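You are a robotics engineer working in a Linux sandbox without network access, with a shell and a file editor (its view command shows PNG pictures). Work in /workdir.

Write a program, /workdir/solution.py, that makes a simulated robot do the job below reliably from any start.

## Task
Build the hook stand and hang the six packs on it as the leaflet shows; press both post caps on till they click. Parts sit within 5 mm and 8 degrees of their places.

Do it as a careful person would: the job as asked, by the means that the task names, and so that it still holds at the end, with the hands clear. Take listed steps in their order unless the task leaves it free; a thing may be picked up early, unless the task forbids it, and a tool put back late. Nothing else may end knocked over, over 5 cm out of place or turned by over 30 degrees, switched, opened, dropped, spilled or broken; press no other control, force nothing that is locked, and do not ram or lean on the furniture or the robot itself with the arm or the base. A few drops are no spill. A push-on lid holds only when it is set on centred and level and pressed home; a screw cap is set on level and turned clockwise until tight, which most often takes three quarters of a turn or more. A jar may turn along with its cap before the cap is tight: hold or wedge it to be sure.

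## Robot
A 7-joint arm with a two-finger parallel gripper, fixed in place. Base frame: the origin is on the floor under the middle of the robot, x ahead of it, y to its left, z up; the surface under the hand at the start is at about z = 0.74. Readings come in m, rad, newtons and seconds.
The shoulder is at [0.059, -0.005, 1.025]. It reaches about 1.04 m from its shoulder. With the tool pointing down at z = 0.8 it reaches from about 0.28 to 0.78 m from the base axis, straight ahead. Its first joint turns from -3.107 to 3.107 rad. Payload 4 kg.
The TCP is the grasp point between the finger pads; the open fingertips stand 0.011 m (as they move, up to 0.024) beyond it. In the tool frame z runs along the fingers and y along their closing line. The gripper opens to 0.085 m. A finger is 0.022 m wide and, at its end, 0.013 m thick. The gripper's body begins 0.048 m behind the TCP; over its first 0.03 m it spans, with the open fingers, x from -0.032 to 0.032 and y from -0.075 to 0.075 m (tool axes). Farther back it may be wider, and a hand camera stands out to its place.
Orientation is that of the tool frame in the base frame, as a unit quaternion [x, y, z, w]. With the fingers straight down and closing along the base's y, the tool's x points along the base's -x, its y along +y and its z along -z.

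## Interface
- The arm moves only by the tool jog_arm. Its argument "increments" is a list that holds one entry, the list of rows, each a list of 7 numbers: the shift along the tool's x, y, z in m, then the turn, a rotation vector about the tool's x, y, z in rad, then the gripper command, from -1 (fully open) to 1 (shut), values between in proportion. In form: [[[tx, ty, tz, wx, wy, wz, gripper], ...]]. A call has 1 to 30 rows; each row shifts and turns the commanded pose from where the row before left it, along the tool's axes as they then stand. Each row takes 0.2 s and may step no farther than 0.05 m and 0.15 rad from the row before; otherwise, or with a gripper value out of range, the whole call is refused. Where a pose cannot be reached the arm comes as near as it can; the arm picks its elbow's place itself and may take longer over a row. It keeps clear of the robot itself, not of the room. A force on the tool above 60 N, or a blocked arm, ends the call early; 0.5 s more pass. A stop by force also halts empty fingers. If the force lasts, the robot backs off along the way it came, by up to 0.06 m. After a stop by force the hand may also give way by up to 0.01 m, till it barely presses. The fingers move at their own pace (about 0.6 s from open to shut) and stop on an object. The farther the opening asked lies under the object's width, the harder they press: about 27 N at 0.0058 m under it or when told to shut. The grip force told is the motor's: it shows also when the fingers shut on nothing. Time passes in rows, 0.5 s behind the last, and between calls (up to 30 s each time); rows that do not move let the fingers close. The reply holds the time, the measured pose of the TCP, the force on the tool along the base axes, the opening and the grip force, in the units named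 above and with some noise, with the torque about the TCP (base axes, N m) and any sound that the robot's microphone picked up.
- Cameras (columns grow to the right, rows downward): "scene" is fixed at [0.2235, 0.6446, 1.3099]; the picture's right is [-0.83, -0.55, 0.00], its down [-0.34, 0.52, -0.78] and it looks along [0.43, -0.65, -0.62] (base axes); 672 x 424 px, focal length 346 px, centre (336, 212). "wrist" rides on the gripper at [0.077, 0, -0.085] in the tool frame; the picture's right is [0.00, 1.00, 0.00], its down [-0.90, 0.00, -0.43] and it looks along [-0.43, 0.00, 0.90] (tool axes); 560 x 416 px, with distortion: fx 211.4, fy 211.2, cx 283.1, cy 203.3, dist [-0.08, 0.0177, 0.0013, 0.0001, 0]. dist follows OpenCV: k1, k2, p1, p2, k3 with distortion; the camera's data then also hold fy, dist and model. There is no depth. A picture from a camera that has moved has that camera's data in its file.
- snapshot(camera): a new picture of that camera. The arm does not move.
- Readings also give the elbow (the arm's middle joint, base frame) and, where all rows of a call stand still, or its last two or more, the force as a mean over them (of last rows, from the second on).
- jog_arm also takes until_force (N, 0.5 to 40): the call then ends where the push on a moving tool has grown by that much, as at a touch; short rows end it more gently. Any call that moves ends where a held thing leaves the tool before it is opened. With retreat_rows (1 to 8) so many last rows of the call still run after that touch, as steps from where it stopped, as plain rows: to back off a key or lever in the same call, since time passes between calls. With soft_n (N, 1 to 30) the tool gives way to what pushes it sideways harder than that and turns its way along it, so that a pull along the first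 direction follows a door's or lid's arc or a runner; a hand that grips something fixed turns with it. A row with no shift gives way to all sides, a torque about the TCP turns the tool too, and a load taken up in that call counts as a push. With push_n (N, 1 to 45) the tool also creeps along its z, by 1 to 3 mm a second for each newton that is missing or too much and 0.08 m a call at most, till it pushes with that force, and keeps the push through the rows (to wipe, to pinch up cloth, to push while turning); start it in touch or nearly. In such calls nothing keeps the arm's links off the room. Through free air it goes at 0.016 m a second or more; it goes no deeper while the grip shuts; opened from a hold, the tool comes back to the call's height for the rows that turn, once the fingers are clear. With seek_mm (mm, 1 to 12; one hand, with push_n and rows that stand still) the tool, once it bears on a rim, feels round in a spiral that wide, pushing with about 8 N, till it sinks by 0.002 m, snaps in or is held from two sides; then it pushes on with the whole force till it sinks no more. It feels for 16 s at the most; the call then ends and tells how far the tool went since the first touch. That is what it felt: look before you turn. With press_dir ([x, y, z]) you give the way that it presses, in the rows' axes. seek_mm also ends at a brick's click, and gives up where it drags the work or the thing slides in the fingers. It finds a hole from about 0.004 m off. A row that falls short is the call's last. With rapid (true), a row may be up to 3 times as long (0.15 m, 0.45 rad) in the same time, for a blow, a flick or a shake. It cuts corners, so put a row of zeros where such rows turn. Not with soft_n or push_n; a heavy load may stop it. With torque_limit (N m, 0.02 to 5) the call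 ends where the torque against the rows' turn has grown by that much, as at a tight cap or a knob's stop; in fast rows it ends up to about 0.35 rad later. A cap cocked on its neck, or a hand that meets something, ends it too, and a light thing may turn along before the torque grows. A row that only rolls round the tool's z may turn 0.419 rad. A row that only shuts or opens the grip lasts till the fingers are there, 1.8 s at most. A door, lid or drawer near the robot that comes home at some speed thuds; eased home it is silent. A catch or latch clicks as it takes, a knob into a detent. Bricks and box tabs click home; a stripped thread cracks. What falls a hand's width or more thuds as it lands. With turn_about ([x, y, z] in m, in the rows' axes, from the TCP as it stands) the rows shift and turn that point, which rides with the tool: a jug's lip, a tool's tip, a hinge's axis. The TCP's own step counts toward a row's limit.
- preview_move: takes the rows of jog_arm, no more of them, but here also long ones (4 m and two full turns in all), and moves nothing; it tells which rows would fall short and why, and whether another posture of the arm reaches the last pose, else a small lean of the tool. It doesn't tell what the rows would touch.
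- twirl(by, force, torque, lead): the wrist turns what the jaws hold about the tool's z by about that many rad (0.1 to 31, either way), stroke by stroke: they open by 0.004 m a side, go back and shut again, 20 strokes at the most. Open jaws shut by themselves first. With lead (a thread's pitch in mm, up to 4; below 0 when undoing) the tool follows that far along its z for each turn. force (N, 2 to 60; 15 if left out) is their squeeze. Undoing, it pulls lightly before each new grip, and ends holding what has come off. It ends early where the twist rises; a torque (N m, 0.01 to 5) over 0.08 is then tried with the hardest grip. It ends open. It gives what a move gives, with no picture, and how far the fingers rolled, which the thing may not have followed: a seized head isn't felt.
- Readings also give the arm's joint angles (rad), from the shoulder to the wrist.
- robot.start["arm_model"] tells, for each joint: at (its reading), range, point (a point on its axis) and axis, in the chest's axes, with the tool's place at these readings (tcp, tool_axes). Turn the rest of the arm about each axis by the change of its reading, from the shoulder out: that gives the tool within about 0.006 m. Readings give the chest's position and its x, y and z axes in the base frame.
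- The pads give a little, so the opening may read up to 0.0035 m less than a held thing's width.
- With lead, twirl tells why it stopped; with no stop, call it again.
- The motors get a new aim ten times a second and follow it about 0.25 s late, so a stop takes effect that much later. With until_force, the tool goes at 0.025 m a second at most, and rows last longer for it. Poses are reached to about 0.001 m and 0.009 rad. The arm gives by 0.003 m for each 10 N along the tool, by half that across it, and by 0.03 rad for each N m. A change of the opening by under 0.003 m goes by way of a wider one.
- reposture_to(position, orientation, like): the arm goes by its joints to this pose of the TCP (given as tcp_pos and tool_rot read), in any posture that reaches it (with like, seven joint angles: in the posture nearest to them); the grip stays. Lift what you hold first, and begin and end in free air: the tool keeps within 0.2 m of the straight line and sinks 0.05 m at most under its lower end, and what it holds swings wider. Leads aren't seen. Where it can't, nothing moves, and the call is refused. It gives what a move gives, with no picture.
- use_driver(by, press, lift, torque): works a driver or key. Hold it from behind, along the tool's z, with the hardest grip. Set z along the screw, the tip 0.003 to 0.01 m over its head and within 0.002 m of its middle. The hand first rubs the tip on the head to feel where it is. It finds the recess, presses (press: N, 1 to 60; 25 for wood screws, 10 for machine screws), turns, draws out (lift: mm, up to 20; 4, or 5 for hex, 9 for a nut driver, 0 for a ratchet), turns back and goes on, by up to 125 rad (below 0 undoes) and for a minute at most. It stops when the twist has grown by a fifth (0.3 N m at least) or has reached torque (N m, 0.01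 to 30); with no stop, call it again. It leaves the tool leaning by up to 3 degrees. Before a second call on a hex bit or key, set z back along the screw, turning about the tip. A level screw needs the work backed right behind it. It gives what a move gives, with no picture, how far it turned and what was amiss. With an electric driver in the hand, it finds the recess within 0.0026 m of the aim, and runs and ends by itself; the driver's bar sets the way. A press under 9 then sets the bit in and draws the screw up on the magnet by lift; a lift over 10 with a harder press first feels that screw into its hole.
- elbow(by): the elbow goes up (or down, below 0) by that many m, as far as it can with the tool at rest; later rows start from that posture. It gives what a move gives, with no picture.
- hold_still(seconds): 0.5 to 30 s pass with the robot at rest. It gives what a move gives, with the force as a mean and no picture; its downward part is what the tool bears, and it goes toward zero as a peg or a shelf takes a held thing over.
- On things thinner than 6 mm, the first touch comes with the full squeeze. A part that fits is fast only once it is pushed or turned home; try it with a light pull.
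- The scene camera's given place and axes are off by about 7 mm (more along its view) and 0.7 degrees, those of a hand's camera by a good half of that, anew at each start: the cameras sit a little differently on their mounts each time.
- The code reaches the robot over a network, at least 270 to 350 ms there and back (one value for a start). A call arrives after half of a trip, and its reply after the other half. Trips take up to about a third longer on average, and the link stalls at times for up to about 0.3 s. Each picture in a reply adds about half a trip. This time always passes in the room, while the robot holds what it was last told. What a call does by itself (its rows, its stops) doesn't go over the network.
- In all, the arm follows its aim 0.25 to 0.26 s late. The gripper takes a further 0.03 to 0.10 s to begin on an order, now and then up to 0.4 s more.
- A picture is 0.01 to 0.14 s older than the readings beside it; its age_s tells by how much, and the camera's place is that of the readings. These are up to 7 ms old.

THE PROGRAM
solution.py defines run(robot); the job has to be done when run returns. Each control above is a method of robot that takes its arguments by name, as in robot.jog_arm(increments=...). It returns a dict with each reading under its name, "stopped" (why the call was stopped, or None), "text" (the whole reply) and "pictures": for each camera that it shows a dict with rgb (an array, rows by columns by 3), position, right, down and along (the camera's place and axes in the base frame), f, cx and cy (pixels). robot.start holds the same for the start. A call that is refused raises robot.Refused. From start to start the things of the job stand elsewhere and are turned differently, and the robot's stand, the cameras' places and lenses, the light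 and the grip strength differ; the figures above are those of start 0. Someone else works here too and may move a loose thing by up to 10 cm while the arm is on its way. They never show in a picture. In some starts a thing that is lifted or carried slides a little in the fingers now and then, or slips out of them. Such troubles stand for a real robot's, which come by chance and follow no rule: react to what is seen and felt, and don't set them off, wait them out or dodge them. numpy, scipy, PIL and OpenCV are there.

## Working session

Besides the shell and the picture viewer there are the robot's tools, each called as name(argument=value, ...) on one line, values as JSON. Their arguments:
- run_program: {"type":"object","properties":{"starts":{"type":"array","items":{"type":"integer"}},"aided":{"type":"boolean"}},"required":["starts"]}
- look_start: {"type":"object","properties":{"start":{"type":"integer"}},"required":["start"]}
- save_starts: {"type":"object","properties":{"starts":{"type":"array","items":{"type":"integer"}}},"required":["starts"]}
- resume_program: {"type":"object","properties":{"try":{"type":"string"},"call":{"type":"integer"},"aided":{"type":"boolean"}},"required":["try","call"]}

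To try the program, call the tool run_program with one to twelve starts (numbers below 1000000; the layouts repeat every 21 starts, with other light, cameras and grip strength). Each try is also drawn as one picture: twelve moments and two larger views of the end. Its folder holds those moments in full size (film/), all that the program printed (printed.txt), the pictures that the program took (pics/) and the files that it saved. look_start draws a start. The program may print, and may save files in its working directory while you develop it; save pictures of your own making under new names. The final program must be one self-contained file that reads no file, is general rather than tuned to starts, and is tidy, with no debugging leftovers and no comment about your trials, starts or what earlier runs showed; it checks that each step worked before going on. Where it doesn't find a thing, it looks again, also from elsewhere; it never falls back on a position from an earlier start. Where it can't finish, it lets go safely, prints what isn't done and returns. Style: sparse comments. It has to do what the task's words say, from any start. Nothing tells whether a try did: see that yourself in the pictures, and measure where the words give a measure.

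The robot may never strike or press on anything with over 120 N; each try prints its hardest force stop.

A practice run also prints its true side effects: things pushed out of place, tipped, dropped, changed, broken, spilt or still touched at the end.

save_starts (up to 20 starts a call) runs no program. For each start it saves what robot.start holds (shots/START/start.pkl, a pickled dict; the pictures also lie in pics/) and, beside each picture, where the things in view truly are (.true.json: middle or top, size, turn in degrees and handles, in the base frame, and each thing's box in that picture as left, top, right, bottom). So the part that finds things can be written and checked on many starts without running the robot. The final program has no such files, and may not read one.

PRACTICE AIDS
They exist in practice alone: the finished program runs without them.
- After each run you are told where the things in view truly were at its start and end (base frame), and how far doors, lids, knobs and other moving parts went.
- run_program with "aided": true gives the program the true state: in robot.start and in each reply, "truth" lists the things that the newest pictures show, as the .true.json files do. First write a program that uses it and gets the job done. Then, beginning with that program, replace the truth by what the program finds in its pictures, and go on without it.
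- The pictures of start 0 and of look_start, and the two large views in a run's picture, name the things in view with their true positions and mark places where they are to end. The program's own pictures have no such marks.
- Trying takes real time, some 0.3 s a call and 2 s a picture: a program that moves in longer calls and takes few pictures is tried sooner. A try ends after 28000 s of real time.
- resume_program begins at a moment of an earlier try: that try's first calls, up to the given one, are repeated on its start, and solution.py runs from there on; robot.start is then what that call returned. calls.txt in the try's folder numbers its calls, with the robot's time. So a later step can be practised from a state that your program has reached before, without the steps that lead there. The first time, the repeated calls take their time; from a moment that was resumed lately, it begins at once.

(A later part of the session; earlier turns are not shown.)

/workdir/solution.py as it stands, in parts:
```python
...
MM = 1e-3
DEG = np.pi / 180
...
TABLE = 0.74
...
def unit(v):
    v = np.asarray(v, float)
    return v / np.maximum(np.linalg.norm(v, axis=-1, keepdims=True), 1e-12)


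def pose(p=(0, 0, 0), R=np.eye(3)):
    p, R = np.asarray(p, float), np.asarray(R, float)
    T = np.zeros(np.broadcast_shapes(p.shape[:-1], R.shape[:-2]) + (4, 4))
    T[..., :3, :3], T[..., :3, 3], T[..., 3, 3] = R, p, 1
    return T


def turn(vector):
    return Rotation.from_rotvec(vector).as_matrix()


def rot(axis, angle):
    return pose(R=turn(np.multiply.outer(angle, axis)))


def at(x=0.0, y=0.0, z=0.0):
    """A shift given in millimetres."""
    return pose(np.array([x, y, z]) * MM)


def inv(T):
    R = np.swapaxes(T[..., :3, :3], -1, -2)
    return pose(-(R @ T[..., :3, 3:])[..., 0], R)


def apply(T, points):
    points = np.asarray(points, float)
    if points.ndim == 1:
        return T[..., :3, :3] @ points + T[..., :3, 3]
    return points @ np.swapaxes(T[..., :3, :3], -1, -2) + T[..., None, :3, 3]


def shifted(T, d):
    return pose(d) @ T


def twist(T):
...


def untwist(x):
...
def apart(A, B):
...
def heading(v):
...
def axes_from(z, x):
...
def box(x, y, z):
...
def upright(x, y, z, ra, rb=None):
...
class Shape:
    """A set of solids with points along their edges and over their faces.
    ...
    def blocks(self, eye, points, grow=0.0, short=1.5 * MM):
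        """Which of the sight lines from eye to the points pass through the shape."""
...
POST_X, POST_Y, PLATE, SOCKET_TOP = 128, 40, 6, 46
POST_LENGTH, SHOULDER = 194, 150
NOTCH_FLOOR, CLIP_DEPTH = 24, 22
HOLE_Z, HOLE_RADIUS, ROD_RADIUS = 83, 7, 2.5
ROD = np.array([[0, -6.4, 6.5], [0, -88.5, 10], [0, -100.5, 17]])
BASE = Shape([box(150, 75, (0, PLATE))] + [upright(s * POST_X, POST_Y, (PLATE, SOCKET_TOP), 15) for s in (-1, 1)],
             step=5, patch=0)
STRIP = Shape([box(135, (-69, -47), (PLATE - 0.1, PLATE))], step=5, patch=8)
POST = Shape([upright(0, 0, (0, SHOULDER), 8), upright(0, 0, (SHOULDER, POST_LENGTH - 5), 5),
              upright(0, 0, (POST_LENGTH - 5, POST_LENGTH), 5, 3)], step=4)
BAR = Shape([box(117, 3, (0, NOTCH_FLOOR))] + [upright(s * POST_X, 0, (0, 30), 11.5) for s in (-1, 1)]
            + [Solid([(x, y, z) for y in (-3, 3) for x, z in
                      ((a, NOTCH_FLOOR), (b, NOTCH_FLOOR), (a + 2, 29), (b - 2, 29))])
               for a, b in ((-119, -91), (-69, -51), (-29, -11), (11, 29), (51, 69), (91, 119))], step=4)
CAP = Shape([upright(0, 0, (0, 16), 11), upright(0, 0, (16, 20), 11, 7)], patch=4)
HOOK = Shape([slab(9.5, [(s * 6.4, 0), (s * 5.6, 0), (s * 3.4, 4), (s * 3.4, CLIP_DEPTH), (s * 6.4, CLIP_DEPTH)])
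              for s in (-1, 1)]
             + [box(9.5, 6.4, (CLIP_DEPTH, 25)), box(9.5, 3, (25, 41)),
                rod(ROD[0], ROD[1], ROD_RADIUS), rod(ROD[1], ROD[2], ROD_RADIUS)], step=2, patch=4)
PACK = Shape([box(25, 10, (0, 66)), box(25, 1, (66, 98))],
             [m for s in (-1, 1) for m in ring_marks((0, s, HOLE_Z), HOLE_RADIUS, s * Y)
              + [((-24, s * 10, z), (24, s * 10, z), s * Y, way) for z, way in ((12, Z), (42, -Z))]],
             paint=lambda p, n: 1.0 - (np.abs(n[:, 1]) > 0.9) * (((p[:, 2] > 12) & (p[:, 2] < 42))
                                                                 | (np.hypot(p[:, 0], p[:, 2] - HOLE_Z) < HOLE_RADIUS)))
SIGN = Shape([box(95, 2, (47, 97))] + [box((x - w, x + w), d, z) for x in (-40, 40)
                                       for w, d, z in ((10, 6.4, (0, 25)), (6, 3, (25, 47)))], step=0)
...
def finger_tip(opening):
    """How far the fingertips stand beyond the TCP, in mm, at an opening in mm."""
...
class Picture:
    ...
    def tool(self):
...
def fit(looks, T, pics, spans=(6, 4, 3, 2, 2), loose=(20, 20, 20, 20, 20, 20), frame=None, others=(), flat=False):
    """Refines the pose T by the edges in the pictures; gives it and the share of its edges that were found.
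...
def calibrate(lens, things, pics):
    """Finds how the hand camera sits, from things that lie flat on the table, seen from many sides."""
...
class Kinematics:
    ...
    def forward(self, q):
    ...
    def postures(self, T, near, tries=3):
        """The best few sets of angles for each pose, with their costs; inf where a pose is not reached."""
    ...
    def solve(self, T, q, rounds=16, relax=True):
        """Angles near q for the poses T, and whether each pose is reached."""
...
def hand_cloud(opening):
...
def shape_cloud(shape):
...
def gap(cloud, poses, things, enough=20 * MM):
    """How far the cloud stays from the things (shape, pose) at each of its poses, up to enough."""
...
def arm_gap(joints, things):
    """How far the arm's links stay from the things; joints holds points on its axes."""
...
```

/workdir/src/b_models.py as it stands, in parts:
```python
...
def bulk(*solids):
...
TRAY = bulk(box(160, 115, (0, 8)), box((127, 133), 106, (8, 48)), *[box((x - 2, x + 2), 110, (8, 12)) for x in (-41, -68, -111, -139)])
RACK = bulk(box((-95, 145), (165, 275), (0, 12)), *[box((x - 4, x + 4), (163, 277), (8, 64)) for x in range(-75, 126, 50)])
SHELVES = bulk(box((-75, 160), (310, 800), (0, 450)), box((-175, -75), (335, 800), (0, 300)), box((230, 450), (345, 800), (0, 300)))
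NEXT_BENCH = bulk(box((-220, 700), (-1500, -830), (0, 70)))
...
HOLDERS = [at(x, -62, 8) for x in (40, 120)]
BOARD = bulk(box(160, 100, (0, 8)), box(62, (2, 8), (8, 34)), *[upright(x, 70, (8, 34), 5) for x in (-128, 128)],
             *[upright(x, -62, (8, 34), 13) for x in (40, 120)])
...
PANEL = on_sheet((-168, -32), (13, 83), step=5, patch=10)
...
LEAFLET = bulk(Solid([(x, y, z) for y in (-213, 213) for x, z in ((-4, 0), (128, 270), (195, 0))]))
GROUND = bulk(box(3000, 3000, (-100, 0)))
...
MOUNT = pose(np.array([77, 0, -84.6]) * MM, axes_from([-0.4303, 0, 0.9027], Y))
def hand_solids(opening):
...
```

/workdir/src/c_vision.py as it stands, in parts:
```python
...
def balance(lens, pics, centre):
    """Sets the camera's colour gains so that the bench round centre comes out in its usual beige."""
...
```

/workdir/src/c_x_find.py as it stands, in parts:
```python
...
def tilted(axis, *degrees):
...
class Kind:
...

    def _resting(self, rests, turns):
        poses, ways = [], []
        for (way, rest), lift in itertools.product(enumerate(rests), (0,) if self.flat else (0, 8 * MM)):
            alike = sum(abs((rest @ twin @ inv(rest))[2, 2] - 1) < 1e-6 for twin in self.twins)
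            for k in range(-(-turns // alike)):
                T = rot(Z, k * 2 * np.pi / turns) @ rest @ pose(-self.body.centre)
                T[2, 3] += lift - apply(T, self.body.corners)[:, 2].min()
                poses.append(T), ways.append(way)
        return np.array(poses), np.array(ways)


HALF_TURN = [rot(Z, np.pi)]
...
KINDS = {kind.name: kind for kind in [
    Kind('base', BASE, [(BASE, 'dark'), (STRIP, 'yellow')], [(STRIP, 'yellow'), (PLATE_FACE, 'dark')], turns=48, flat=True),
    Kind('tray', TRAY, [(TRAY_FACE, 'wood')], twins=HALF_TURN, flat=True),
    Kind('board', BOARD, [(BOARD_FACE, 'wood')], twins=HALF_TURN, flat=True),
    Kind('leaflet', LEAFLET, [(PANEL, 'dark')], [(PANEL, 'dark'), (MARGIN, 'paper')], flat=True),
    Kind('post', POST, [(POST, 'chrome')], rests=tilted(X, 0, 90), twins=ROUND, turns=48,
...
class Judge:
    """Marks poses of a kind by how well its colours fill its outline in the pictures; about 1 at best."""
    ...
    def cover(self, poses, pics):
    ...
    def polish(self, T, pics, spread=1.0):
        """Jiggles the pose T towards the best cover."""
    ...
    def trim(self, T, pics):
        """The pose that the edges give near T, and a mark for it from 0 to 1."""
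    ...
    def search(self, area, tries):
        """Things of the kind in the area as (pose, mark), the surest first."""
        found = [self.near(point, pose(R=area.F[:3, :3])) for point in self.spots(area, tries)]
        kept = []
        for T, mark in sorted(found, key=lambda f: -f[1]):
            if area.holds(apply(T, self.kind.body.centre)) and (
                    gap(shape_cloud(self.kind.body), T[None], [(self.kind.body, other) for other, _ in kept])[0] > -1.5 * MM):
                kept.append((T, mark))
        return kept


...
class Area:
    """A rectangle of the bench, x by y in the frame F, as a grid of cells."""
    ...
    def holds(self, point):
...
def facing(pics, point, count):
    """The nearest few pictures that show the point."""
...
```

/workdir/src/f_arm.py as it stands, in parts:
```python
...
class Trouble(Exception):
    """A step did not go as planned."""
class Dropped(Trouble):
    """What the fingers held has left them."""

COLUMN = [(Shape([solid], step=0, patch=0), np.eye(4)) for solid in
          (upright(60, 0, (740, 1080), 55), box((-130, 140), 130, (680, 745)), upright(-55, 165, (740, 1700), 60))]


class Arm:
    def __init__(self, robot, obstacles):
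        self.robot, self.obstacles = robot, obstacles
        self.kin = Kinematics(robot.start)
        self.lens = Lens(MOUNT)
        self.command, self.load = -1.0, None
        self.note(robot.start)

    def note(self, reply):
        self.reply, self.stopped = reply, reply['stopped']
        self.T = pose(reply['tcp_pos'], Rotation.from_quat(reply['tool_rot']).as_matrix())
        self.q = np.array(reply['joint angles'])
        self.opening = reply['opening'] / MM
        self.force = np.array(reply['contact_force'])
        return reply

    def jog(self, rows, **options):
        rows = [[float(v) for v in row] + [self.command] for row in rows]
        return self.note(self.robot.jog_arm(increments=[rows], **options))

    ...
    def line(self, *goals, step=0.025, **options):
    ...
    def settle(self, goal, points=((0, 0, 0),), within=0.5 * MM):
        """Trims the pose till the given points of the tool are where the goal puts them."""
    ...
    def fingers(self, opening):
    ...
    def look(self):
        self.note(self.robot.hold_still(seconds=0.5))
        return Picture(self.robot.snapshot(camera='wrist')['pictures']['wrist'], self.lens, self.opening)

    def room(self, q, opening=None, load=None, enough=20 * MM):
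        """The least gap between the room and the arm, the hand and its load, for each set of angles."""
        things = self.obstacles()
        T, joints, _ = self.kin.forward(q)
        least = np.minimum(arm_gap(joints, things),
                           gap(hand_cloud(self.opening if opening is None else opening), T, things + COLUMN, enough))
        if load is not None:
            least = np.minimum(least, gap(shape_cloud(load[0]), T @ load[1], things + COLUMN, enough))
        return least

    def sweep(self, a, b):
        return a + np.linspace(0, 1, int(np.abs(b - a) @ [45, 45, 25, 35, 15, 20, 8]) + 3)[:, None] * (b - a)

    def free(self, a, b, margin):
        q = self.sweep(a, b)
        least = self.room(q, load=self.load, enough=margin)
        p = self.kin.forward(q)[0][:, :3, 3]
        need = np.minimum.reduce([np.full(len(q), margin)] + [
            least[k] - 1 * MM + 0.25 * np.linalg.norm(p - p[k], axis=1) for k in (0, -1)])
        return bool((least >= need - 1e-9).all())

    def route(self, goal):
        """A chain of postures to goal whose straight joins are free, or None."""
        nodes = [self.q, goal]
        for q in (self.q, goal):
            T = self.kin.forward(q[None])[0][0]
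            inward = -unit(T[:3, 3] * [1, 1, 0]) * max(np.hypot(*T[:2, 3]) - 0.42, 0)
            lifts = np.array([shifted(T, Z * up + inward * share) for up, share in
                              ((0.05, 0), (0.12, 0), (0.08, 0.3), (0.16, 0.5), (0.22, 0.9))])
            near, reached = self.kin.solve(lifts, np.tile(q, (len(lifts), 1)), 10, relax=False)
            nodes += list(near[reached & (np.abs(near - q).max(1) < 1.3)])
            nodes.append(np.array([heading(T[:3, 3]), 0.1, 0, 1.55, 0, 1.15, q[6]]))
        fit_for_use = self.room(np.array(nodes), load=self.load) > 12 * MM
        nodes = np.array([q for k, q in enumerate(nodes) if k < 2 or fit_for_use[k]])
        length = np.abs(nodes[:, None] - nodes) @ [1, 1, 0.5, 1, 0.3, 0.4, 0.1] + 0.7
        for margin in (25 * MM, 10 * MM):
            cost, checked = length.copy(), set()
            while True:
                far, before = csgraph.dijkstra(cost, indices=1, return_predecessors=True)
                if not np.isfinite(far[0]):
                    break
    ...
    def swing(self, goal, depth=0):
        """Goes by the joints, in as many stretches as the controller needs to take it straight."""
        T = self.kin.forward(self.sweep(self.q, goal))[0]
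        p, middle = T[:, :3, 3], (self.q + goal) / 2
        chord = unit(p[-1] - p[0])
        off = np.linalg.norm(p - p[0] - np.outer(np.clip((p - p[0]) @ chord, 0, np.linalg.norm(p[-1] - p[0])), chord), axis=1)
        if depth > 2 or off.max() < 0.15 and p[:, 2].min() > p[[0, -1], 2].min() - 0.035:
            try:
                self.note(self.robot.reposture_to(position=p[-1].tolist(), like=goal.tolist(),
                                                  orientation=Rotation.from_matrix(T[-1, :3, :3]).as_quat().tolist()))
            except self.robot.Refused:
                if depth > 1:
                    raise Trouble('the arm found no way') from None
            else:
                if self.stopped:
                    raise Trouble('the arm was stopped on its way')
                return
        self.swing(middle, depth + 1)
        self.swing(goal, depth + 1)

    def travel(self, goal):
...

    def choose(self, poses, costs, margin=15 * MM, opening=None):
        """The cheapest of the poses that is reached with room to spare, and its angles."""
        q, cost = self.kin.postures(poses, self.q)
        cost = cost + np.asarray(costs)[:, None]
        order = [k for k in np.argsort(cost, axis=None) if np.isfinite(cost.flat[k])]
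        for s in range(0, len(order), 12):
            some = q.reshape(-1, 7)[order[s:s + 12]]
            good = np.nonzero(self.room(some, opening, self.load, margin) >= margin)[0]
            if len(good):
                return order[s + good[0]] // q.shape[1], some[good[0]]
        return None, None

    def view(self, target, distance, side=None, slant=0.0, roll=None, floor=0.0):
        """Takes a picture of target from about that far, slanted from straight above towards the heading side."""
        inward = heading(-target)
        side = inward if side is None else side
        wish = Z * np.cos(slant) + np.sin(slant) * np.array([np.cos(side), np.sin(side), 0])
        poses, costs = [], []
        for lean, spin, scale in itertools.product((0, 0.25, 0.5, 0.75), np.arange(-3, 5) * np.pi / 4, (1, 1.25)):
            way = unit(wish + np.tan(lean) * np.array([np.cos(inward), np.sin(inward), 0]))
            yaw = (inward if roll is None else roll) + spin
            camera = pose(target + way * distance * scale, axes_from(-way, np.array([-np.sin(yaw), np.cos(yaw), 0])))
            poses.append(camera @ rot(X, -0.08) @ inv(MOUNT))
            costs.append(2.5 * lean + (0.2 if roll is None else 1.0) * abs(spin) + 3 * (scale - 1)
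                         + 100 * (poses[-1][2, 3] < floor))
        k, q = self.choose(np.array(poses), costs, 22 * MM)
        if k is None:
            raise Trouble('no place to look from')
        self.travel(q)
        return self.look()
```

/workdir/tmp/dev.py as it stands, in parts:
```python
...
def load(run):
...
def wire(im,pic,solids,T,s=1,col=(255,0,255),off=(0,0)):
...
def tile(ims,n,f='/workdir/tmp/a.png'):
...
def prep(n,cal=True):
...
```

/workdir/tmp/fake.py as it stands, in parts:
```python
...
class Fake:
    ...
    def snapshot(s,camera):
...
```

```bash
cd /workdir; df -h . | tail -1; du -sh runs; cat > tmp/t4.py <<'E'
exec(open('tmp/dev.py').read())
ims=[]
for n in (0,15,14,5,1,18):
    d,L,P,th,B=prep(n); p=P[7]; L.mount=MOUNT
    med=np.median([q.raw for q in P],0).astype(np.float32)*L.gain; med=(255*np.clip(med/255,0,1)**.7).astype(np.uint8)
    s=4; off=np.array([130,225]); 
    im=cv2.warpAffine(med,np.array([[s,0,(.5-off[0])*s-.5],[0,s,(.5-off[1])*s-.5]]),(1200,440),flags=cv2.INTER_CUBIC)
    H=hand_solids(p.opening); wire(im,p,[H[0],H[5]],p.tool,s,off=off); ims.append(cv2.resize(im,None,fx=.8,fy=.8,interpolation=cv2.INTER_AREA)); print(p.opening)
tile(ims,2)
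E
python3 tmp/t4.py
```

```text
/dev/vda        252G  1.8G   80G   3% /
296M	runs
84.7
85.1
85.2
85.3
85.4
85.5
```

View /workdir/tmp/a.png

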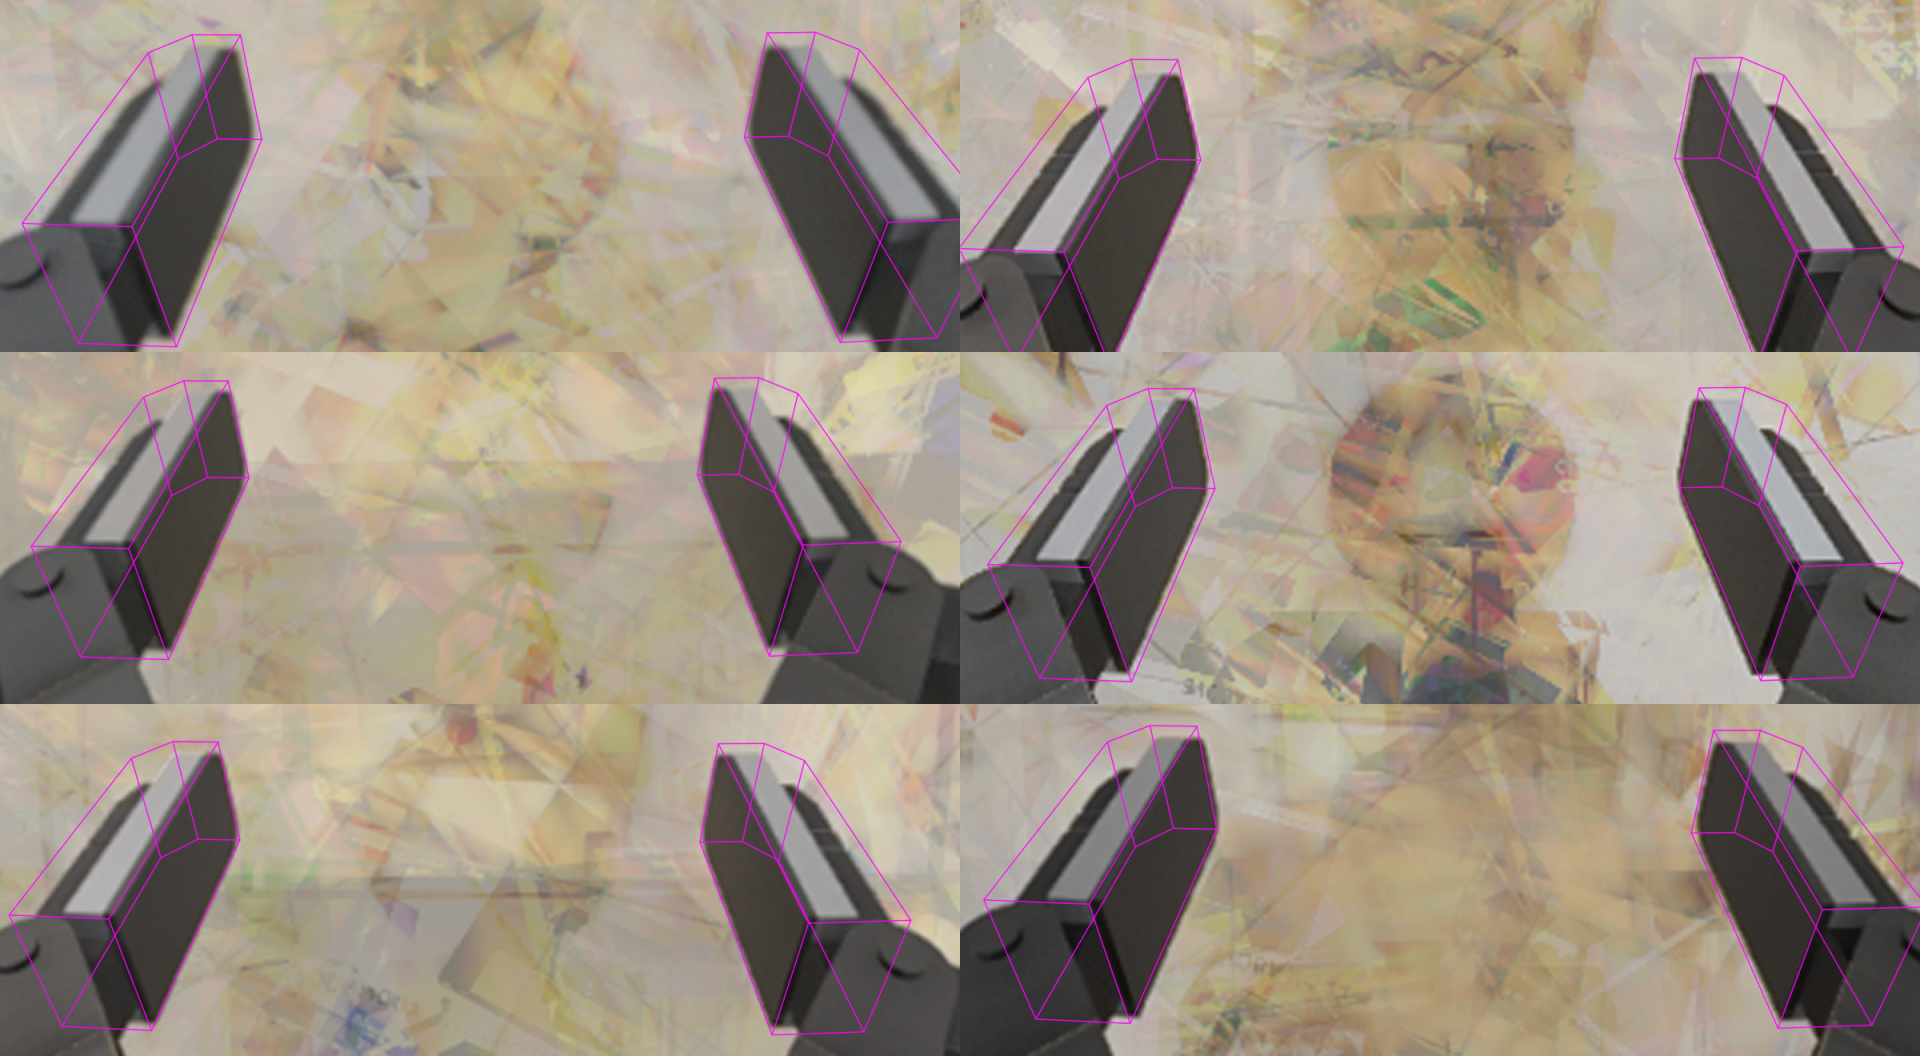

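```bash
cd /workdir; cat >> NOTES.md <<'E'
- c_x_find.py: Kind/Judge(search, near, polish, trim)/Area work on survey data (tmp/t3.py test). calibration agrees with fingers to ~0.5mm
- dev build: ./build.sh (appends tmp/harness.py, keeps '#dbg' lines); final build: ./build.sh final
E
python3 - <<'E'
s=open('src/c_x_find.py').read()
s=s.replace('''            if area.holds(apply(T, self.kind.body.centre)) and (
                    gap(shape_cloud(self.kind.body), T[None], [(self.kind.body, other) for other, _ in kept])[0] > -1.5 * MM):
''','''            if area.holds(apply(T, self.kind.body.centre)) and not any(self.kind.overlaps(T, other) for other, _ in kept):
''').replace('''    def _resting(self''','''    def overlaps(self, A, B):
        return np.mean(self.body.depth(apply(inv(B) @ A, shape_cloud(self.body).points.reshape(-1, 3))).min(1) < 2 * MM) > 0.25

    def _resting(self''')
open('src/c_x_find.py','w').write(s)

s=open('src/f_arm.py').read()
s=s.replace('''COLUMN = [(Shape([solid], step=0, patch=0), np.eye(4)) for solid in
          (upright(60, 0, (740, 1080), 55), box((-130, 140), 130, (680, 745)), upright(-55, 165, (740, 1700), 60))]
''','''COLUMN = [(bulk(solid), np.eye(4)) for solid in
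          (upright(60, 0, (740, 1080), 55), box((-130, 140), 130, (680, 745)), upright(-55, 165, (740, 1700), 60))]
CLUTTER = [(bulk(box(3000, 3000, (-500, 112))), pose(Z * TABLE))]
WAYS = np.array([Z] + [turn(Z * k * 2 * np.pi / n) @ turn(Y * slant) @ Z
                       for slant, n in ((0.26, 4), (0.52, 8), (0.8, 8)) for k in range(n)])
''')
s=s.replace("self.command, self.load = -1.0, None\n","self.command, self.load, self.width, self.bias = -1.0, None, 0.0, np.zeros(3)\n")
s=s.replace("pose(reply['tcp_pos'], Rotation","pose(reply['tcp_pos'] + self.bias, Rotation")
s=s.replace('''        self.force = np.array(reply['contact_force'])
        return reply
''','''        self.force = np.array(reply['contact_force'])
        if self.load and self.opening < max(self.width - 5, 0.8):
            self.load = None
            raise Dropped('the part left the fingers')
        return reply
''')
s=s.replace('''        return Picture(self.robot.snapshot(camera='wrist')['pictures']['wrist'], self.lens, self.opening)
''','''        pic = Picture(self.robot.snapshot(camera='wrist')['pictures']['wrist'], self.lens, self.opening)
        self.bias = self.bias + pic.tool[:3, 3] - self.T[:3, 3]
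        self.T[:3, 3] = pic.tool[:3, 3]
        return pic
''')
a=s.index("    def room("); b=s.index("    def sweep(")
s=s[:a]+'''    def body_gap(self, T, things, enough, opening=None):
        least = gap(hand_cloud(self.opening if opening is None else opening), T, things, enough)
        if self.load:
            least = np.minimum(least, gap(shape_cloud(self.load[0]), T @ self.load[1], things, enough))
        return least

    def room(self, q, enough=20 * MM):
        """The least gap between the room and the arm, the hand and its load, for each set of angles."""
        things = self.obstacles()
        T, joints, _ = self.kin.forward(q)
        return np.minimum(arm_gap(joints, things), self.body_gap(T, things + COLUMN, enough))

'''+s[b:]
a=s.index("    def free("); b=s.index("    def route(")
s=s[:a]+'''    def free(self, a, b, margin):
        """Whether the straight join keeps its distance from all that is known and, but for its ends, stays high."""
        q = self.sweep(a, b)
        T = self.kin.forward(q)[0]
        ends = [(k, np.linalg.norm(T[:, :3, 3] - T[k, :3, 3], axis=1), np.linalg.norm(T[:, :2, 3] - T[k, :2, 3], axis=1))
                for k in (0, -1)]
        over = self.body_gap(T, CLUTTER, 1 * MM)
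        if (over < np.minimum.reduce([0 * over] + [over[k] - 10 * MM + 1.0 * aside for k, _, aside in ends])).any():
            return False
        least = self.room(q, margin)
        need = np.minimum.reduce([np.full(len(q), margin)] + [least[k] - 1 * MM + 0.25 * far for k, far, _ in ends])
        return bool((least >= need - 1e-9).all())

'''+s[b:]
s=s.replace("self.room(np.array(nodes), load=self.load)","self.room(np.array(nodes))")
s=s.replace("position=p[-1].tolist()","position=(p[-1] - self.bias).tolist()")
s=s.replace("def choose(self, poses, costs, margin=15 * MM, opening=None):","def choose(self, poses, costs, margin=15 * MM):").replace("self.room(some, opening, self.load, margin)","self.room(some, margin)")
a=s.index("    def view(")
s=s[:a]+'''    def view(self, target, distance, wish=Z, roll=None, besides=(), hiders=()):
        """Takes a picture of target from about that far and from the way wished, unlike the pictures besides."""
        inward = heading(-target)
        poses, costs = [], []
        for way in WAYS @ turn(Z * inward).T:
            cost = 2.5 * np.arccos(min(way @ unit(wish), 1))
            cost += sum(4 * np.exp(-(np.linalg.norm(way - unit(pic.T[:3, 3] - target)) / 0.5) ** 2) for pic in besides)
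            around = target + 0.012 * np.array([X, -X, Y, -Y, Z])
            cost += sum(3 * shape.blocks(apply(inv(T), target + way * distance), apply(inv(T), around)).mean() for shape, T in hiders)
            for spin, scale in itertools.product(np.arange(-3, 5) * np.pi / 4, (1, 1.25, 1.6)):
                yaw = (inward if roll is None else roll) + spin
                poses.append(pose(target + way * distance * scale, axes_from(-way, np.array([-np.sin(yaw), np.cos(yaw), 0]))))
                costs.append(cost + (0.2 if roll is None else 1.0) * abs(spin) + 3 * (scale - 1))
        poses = np.array(poses) @ rot(X, -0.1) @ inv(MOUNT)
        costs = np.array(costs) + 60 * np.maximum(-self.body_gap(poses, CLUTTER, 1 * MM), 0)
        for _ in range(4):
            k, q = self.choose(poses, costs, 22 * MM)
            if k is None:
                break
            chain = self.route(q)
            if chain is not None:
                for q in chain:
                    self.swing(q)
                return self.look()
            costs[np.linalg.norm(poses[:, :3, 3] - poses[k, :3, 3], axis=1) < 0.06] += 10
        raise Trouble('no place to look from')
'''
open('src/f_arm.py','w').write(s)
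E
cat > src/g_grips.py <<'E'


# ---------------------------------------------------------------- grips

class Grips:
    """The ways to hold a shape, as tool poses in its frame.

    A family gives the points to hold, the closing line, the width there, the turns in degrees about that line,
    how far the fingertips go past the point, and a cost.
    """

    def __init__(self, shape, *families):
        rows = []
        for points, closing, width, angles, depths, cost in families:
            down = Y if closing[2] else -Z
            for (k, point), angle, (j, depth), side in itertools.product(enumerate(points), angles, enumerate(depths), (1, -1)):
                z, y = turn(closing * angle * DEG) @ down, closing * side
                T = pose((point + z * (depth - finger_tip(width))) * MM, np.c_[np.cross(y, z), y, z])
                way_in = np.array([T @ at(z=-back) for back in (0, 15, 35)])
                if gap(hand_cloud(width + 8), way_in, [(shape, np.eye(4))]).min() > 2 * MM and (
                        gap(hand_cloud(width + 1), T[None], [(shape, np.eye(4))])[0] > 0.2 * MM):
                    rows.append((T, width, cost + 0.25 * (k + j) + 0.6 * abs(angle) * DEG))
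        self.T, self.width, self.cost = map(np.array, zip(*rows))


def both_ways(*angles):
    return sorted({s * a for a in angles for s in (1, -1)})


PACK_GRIPS = Grips(PACK, ([(0, 0, 54), (0, 0, 44), (0, 0, 33)], X, 50, (0, 10, 20, 30, 40, 50, 60, 75, 90, 110, 130, 150, 180), (16, 8), 0),
                   ([(0, 0, 52), (0, 0, 38)], Y, 20, (0, 20, 40, 60, 90, 120), (14,), 0.8))
GRIPS = {
    'post': Grips(POST, ([(0, 0, 138), (0, 0, 115)], X, 16, (0, 15, 30, 45, 60, 75, 90), (12, 6), 0)),
    'bar': Grips(BAR, ([(0, 0, 14), (40, 0, 14)], Y, 6, both_ways(0, 15, 30, 45), (9, 4), 0),
                 ([(0, 0, 12)], Z, 24, (0, 20, 160, 180), (7,), 3)),
    'cap': Grips(CAP, ([(0, 0, 11)], X, 22, (0, 15, 30, 45, 55, 90, 125, 135), (7, 4, 1), 0)),
    'hook': Grips(HOOK, ([(0, 0, 35)], Y, 6, both_ways(0, 15, 30, 45, 55, 90), (7.5, 5, 3, 0), 0),
                  ([(0, 0, 30)], X, 19, both_ways(0, 15, 30, 45), (10, 2, -2), 1.2)),
    'sign': Grips(SIGN, ([(0, 0, 80), (30, 0, 80)], Y, 4, both_ways(0, 15, 30, 45), (12,), 0),
                  ([(21.5, 0, 72)], Z, 50, (0, 180), (5,), 3)),
    'blue': PACK_GRIPS, 'orange': PACK_GRIPS, 'green': PACK_GRIPS}
BACK = 60


def hold_costs(arm, paths, grips, widths, things):
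    """For each path of a part and each grip, the cost of holding it along the path and the angles at its end.

    The open hand must also get away backwards from the end. The cost is inf where this cannot be done.
    """
    tools = (paths[:, None] @ grips[None, :, None]).reshape(-1, paths.shape[1], 4, 4)
    width, end = np.tile(widths, len(paths)), tools[:, -1]
    least = np.where((end[:, 2, 2] < 0.05) & (np.linalg.norm(end[:, :3, 3] - arm.kin.hand * end[:, :3, 2] - arm.kin.shoulder, axis=1)
                                               < arm.kin.upper + arm.kin.fore), 12 * MM, -1)
    checks = [(end, 8, 0), (end, 0, 0), (end @ at(z=-20), 8, 0), (end @ at(z=-40), 10, 2 * MM), (end @ at(z=-BACK), 12, 5 * MM)]
    for poses, wider, spare in checks + [(tools[:, k], 0, 0) for k in range(paths.shape[1] - 1)]:
        for w in np.unique(width[least > 1.5 * MM]):
            some = np.nonzero((least > 1.5 * MM) & (width == w))[0]
            least[some] = np.minimum(least[some], gap(hand_cloud(w + wider), poses[some], things + COLUMN, 12 * MM + spare) - spare)
    cost, angles = np.full(len(end), np.inf), np.zeros((len(end), 7))
    some = np.nonzero(least > 1.5 * MM)[0]
    if len(some):
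        q, strain = arm.kin.postures(end[some], arm.q, 2)
        i, k = np.nonzero(np.isfinite(strain))
        if len(i):
            for poses in (end @ at(z=-BACK), tools[:, 0]):
                near, reached = arm.kin.solve(poses[some[i]], q[i, k], 5, relax=False)
                strain[i, k] += np.where(reached & (np.abs(near - q[i, k]).max(1) < 0.8), 0.5 * arm.kin.strain(near), np.inf)
            strain[i, k] += np.where(arm_gap(arm.kin.forward(q[i, k])[1], things) > 5 * MM, 0, np.inf)
        lean = np.arccos(np.clip(-end[some, 2, 2], -1, 1))
        cost[some] = 0.6 * strain.min(1) + 0.8 * lean ** 2 + 2 * np.exp(-(least[some] - 1.5 * MM) / (2 * MM))
        angles[some] = q[np.arange(len(some)), strain.argmin(1)]
    return cost.reshape(len(paths), -1), angles.reshape(len(paths), -1, 7)
E
cat > src/h_job.py <<'E'


# ---------------------------------------------------------------- the job

class Part:
    def __init__(self, kind, T, mark=1.0):
        self.kind, self.T, self.mark = kind, T, mark
        self.slot, self.pics = None, []

    @property
    def centre(self):
        return apply(self.T, self.kind.body.centre)


class Slot:
    """A place on the stand: the kind of part, where it ends in the stand's frame, and how far above it sets off."""

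    def __init__(self, step, name, x, y, z, rise):
        self.step, self.kind, self.goal, self.rise, self.part = step, KINDS[name], at(x, y, z), rise, None


BAR_Z = PLATE + SHOULDER
CLIP_Z = BAR_Z + NOTCH_FLOOR - CLIP_DEPTH
CAP_Z = 186
PACK_Z = CLIP_Z + 6.5 + ROD_RADIUS - HOLE_RADIUS - HOLE_Z
COLUMNS = (('blue', -80), ('orange', 0), ('green', 80))
COUNTS = {'sign': 1, 'blue': 2, 'green': 2, 'orange': 2, 'cap': 2, 'bar': 1, 'hook': 3}


def leaflet_steps():
    return ([Slot('a post', 'post', x, POST_Y, PLATE, 52) for x in (-POST_X, POST_X)]
            + [Slot('the notched bar', 'bar', 0, POST_Y, BAR_Z, 56)]
            + [Slot('a post cap', 'cap', x, POST_Y, CAP_Z, 28) for x in (-POST_X, POST_X)]
            + [Slot('a hook', 'hook', x, POST_Y, CLIP_Z, 40) for _, x in COLUMNS]
            + [Slot(f'the {row} {colour} pack', colour, x, y, PACK_Z, 0)
               for row, y in (('rear', 8), ('front', -26)) for colour, x in COLUMNS]
            + [Slot('the header sign', 'sign', 0, POST_Y, CLIP_Z, 42)])


def lifted(T, mm):
    return shifted(T, Z * mm * MM)


class Scene:
    """What is where, and the looking that it takes to know."""

    def __init__(self, robot):
        self.arm = Arm(robot, self.obstacles)
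        self.fixed, self.parts, self.held = [(bulk(box(3000, 3000, (-100, 300))), pose(Z * TABLE))], [], None
        self.stand = self.tray = self.board = self.leaflet = self.bench = None

    def things(self, *but):
        return [(part.kind.body, part.T) for part in self.parts if part is not self.held and part not in but]

    def obstacles(self, *but):
        return self.fixed + ([] if self.stand is None else [(BASE, self.stand)]) + self.things(*but)

    def judge(self, kind, pics, *but):
        """A judge that is not misled by known things which look like the kind."""
        alike = {'hook': [(RACK, self.tray), (LEAFLET, self.leaflet)], 'bar': [(BASE, self.stand), (LEAFLET, self.leaflet)]}
        alike['post'] = alike['hook']
        return Judge(kind, pics, self.things(*but) + [(STRIP, self.stand)] + alike.get(kind.name, []))

    def views(self, *wishes):
        pics = []
        for target, distance, options in wishes:
            try:
                pics.append(self.arm.view(target, distance, **options))
            except Dropped:
                raise
            except Trouble:
                note('no view', target)  #dbg
                continue
        return pics

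    def find_base(self, pics):
        area = Area(np.eye(4), (-0.1, 0.85), (-0.75, 0.8), 5 * MM)
        for bearing, radius in ((12, 0.45), (55, 0.45), (-35, 0.45), (30, 0.6), (-10, 0.6), (75, 0.4)):
            pics += self.views((apply(rot(Z, bearing * DEG), [radius, 0, TABLE]), 0.5, {}))
            balance(self.arm.lens, pics, apply(rot(Z, bearing * DEG), [0.5, 0, TABLE]))
            for T, mark in Judge(KINDS['base'], pics, []).search(area, 2)[:1]:
                note('base', mark)  #dbg
                if mark > 0.35:
                    return T
        raise Trouble('the base is nowhere to be seen')

    def find_fixtures(self, pics):
        """The tray lies left of the base, the board right of it and the leaflet behind."""
        def facing_out(T, out):
            return T if T[:3, 0] @ out > 0 else T @ HALF_TURN[0]

        base, others = self.stand[:3, 3], [(BASE, self.stand)]
        radial = pose(base) @ rot(Z, heading(base))
        found = Judge(KINDS['tray'], pics, others).search(Area(radial, (-0.25, 0.35), (0.15, 0.45), 8 * MM), 2)
        if not found or found[0][1] < 0.3:
            return False
        self.tray = facing_out(found[0][0], base)
        found = Judge(KINDS['board'], pics, others).search(Area(self.tray, (-0.15, 0.15), (-0.75, -0.45), 8 * MM), 2)
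        if not found or found[0][1] < 0.3:
            return False
        self.board = facing_out(found[0][0], self.tray[:3, 0])
        judge, near = Judge(KINDS['leaflet'], pics, []), facing(pics, apply(self.tray @ at(210, -300), PANEL.centre), 6)
        if not near:
            return False
        grid = np.array([self.tray @ at(x, y) @ rot(Z, a) for x in range(140, 300, 12) for y in range(-440, -170, 12) for a in (-0.1, 0, 0.1)])
        self.leaflet, mark = judge.trim(judge.polish(grid[judge.cover(grid, near).argmax()], near, 0.4), near)
        note('fixtures', found[0][1], mark)  #dbg
        return mark > 0.3

    def set_fixtures(self):
        self.bench = Area(self.tray, (-0.27, 0.4), (-0.8, 0.3))
        self.fixed = [(GROUND, pose(Z * TABLE)), (BOARD, self.board), (LEAFLET, self.leaflet)] + [
            (shape, self.tray) for shape in (TRAY, RACK, SHELVES, NEXT_BENCH)]

    def survey(self):
        arm, pics = self.arm, []
        arm.line(lifted(arm.T, max(1100 - arm.T[2, 3] / MM, 1)))
        self.stand = self.find_base(pics)
        base = self.stand[:3, 3]
        for spread, out, far in ((30, 0.1, 0.5), (42, 0.0, 0.52), (20, 0.15, 0.46), (None, 0, 0)):
            if spread is None:
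                raise Trouble('the tray, the board and the leaflet are not all to be seen')
            pics += self.views(*[(apply(rot(Z, k * spread * DEG), base + unit(base * [1, 1, 0]) * out * (k == 0)), far, {})
                                 for k in (1, 0, -1)])
            balance(arm.lens, pics, base)
            if self.find_fixtures(pics):
                break
        self.set_fixtures()
        self.fixed += CLUTTER + [(bulk(box(180, (-100, 40), (0, 210))), self.board)]
        places = [(-170, -600), (90, -580), (-190, -380), (-190, -150), (-190, 90), (60, 130), (190, 60), (110, -90)]
        pics += self.views(*[(apply(self.tray @ at(*place), 0 * X), 0.33, {}) for place in places])
        out = heading(self.tray[:3, 0])
        pics += self.views(*[(base + self.tray[:3, 1] * aside, far, dict(roll=out + roll, wish=Z + lean @ self.tray[:3, :2].T))
                             for aside, far, roll, lean in (
            (0.05, 0.24, np.pi / 2, np.array([0, 0])), (0, 0.3, np.pi, np.array([0, 0])),
            (0, 0.3, 0.0, np.array([-0.5, 0])), (-0.04, 0.24, -np.pi / 2, np.array([0, 0.3])))])
        self.stand, self.tray, self.board = calibrate(
            arm.lens, [(KINDS[name].edges, T) for name, T in (('base', self.stand), ('tray', self.tray), ('board', self.board))], pics)
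        self.leaflet = Judge(KINDS['leaflet'], pics, []).trim(self.leaflet, facing(pics, apply(self.leaflet, PANEL.centre), 6))[0]
        self.parts = [Part(KINDS['post'], self.board @ T) for T in HOLDERS]
        self.pics = pics
        for name, count in COUNTS.items():
            found = self.judge(KINDS[name], pics).search(self.bench, count + (5 if name == 'hook' else 2))
            self.parts += [Part(KINDS[name], T, mark) for T, mark in found[:count] if mark > 0.15]
            note(name, *[mark for _, mark in found])  #dbg
        self.set_fixtures()
        for part in [part for part in self.parts if part.mark < 0.42]:
            self.inspect(part)
        for name, count in COUNTS.items():
            self.complete(KINDS[name], count)
        note('survey', dump=self)  #dbg

    def close_ups(self, point, count, but=None, distance=0.17):
        pics = []
        for _ in range(count):
            pics += self.views((point, distance, dict(besides=pics, hiders=self.obstacles(but))))
        return pics

    def inspect(self, part):
        """Looks closely at a loose part; says whether it is still there. One that is gone is forgotten."""
        size = part.kind.body.radius
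        part.pics = self.close_ups(part.centre, 2, part, 0.13 + 0.7 * size)
        judge = self.judge(part.kind, part.pics, part)
        found = [judge.trim(part.T, part.pics)]
        if part.kind.name != 'post' or found[0][1] < 0.3:
            found.append(judge.near(part.centre))
        T, mark = max(found, key=lambda f: f[1])
        note('inspect', part.kind.name, *[f[1] for f in found], part=(part, T))  #dbg
        if mark < 0.3:
            self.parts.remove(part)
            return False
        part.T, part.mark = T, mark
        return True

    def complete(self, kind, count, around=None):
        """Looks about till count parts of the kind are known: first round a point, then all over the bench."""
        places = [apply(self.tray @ at(x, y), 0 * X) for x in (-190, 20, 200) for y in range(150, -760, -220)]
        if around is not None:
            places = [around - 0.06 * unit(around * [1, 1, 0])] + sorted(places, key=lambda p: np.linalg.norm(p - around))
        pics = []
        for place in places:
            if sum(part.kind is kind for part in self.parts) >= count:
                return True
            place = place * [1, 1, 0] + Z * TABLE
            pics = pics[-4:] + self.close_ups(place, 2, distance=0.3)
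            for T, mark in self.judge(kind, pics).search(Area(pose(place), (-0.22, 0.22), (-0.22, 0.22)), 4)[:2]:
                note('candidate', kind.name, mark, T[:3, 3])  #dbg
                if mark > 0.2 and self.bench.holds(T[:3, 3]) and sum(part.kind is kind for part in self.parts) < count:
                    self.parts.append(Part(kind, T, mark))
                    self.inspect(self.parts[-1])
        return sum(part.kind is kind for part in self.parts) >= count
E
cat > src/i_work.py <<'E'


class Job(Scene):
    def __init__(self, robot):
        super().__init__(robot)
        self.slots = leaflet_steps()

    def carrier(self, slot):
        """The hook that a pack's slot is on."""
        return next(s.part for s in self.slots if s.kind.name == 'hook' and s.goal[0, 3] == slot.goal[0, 3])

    def way_in(self, slot):
        """The poses that lead a part into its slot."""
        goal = self.stand @ slot.goal
        if slot.kind.body is not PACK:
            return np.array([lifted(goal, slot.rise), goal])
        hook = self.carrier(slot).T
        root, bend, tip = apply(hook, ROD * MM)
        R = axes_from(Z, np.cross(root - bend, Z))
        rest = root + (bend - root) * ((goal[:3, 3] - root) @ self.stand[:3, 1]) / ((bend - root) @ self.stand[:3, 1])
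        holes = [tip - R[:, 1] * 12 * MM, tip, bend + Z * MM, rest, rest - Z * (HOLE_RADIUS - ROD_RADIUS - 0.7) * MM]
        return np.array([pose(hole, R) @ at(z=-HOLE_Z) for hole in holes])

    def grip_costs(self, kind, path, things, some=slice(None)):
        """For each grip its least cost on the path, with the twin pose and the angles that give it."""
        grips = GRIPS[kind.name]
        cost, q = hold_costs(self.arm, path @ np.array(kind.twins)[:, None], grips.T[some], grips.width[some], things)
        best, each = cost.argmin(0), np.arange(cost.shape[1])
        return cost[best, each], best, q[best, each]

    def way_out(self, part):
        return np.array([lifted(part.T, 45), part.T])

    def free_spots(self, part, count):
        """Places on the bench with room round them, the handiest first."""
        grid = np.array([(x, y, 0) for x in range(-160, 330, 20) for y in range(-740, 250, 20)]) * MM
        things = self.obstacles(part)[1:]
        spots, costs = [], []
        for floor in (0, 8 * MM):
            points = apply(self.tray, grid) + Z * floor
            room = np.min([shape.depth(apply(inv(T), points + Z * 2 * MM)).min(1) for shape, T in things
                           if not floor or shape not in (TRAY, BOARD)], 0)
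            if floor:
                room = np.minimum(room, np.minimum(np.minimum(grid[:, 0] + 0.04, 0.125 - grid[:, 0]), 0.115 - np.abs(grid[:, 1])))
            for p, r in zip(points[room > 0.03], room[room > 0.03]):
                spots.append(p)
                costs.append(((np.hypot(*p[:2]) - 0.5) / 0.15) ** 2 - 40 * min(r, 0.085) + np.linalg.norm(p - part.centre))
        chosen = []
        for k in np.argsort(costs):
            if all(np.linalg.norm(spots[k] - p) > 0.07 for p in chosen):
                chosen.append(spots[k])
        return chosen[:count]

    def stopovers(self, part, count=5):
        """Steady poses in which the part can be set down."""
        kind, poses = part.kind, []
        for spot, rest, yaw in itertools.product(self.free_spots(part, count), STEADY.get(kind.name, [np.eye(4)]), range(0, 360, 30)):
            if yaw < 360 / len(kind.twins) or rest[2, 2] < 0.5:
                T = rot(Z, yaw * DEG) @ rest @ pose(-kind.body.centre)
                poses.append(shifted(T, spot - Z * apply(T, kind.body.corners)[:, 2].min()))
        poses = np.array(poses).reshape(-1, 4, 4)
        things = self.obstacles(part)
        clear = gap(shape_cloud(kind.body), lifted(poses, 9), things, 10 * MM) > 4 * MM
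        return poses[clear & (apply(inv(self.tray) @ poses, kind.body.corners)[:, :, 0].min(1) > -0.195)]

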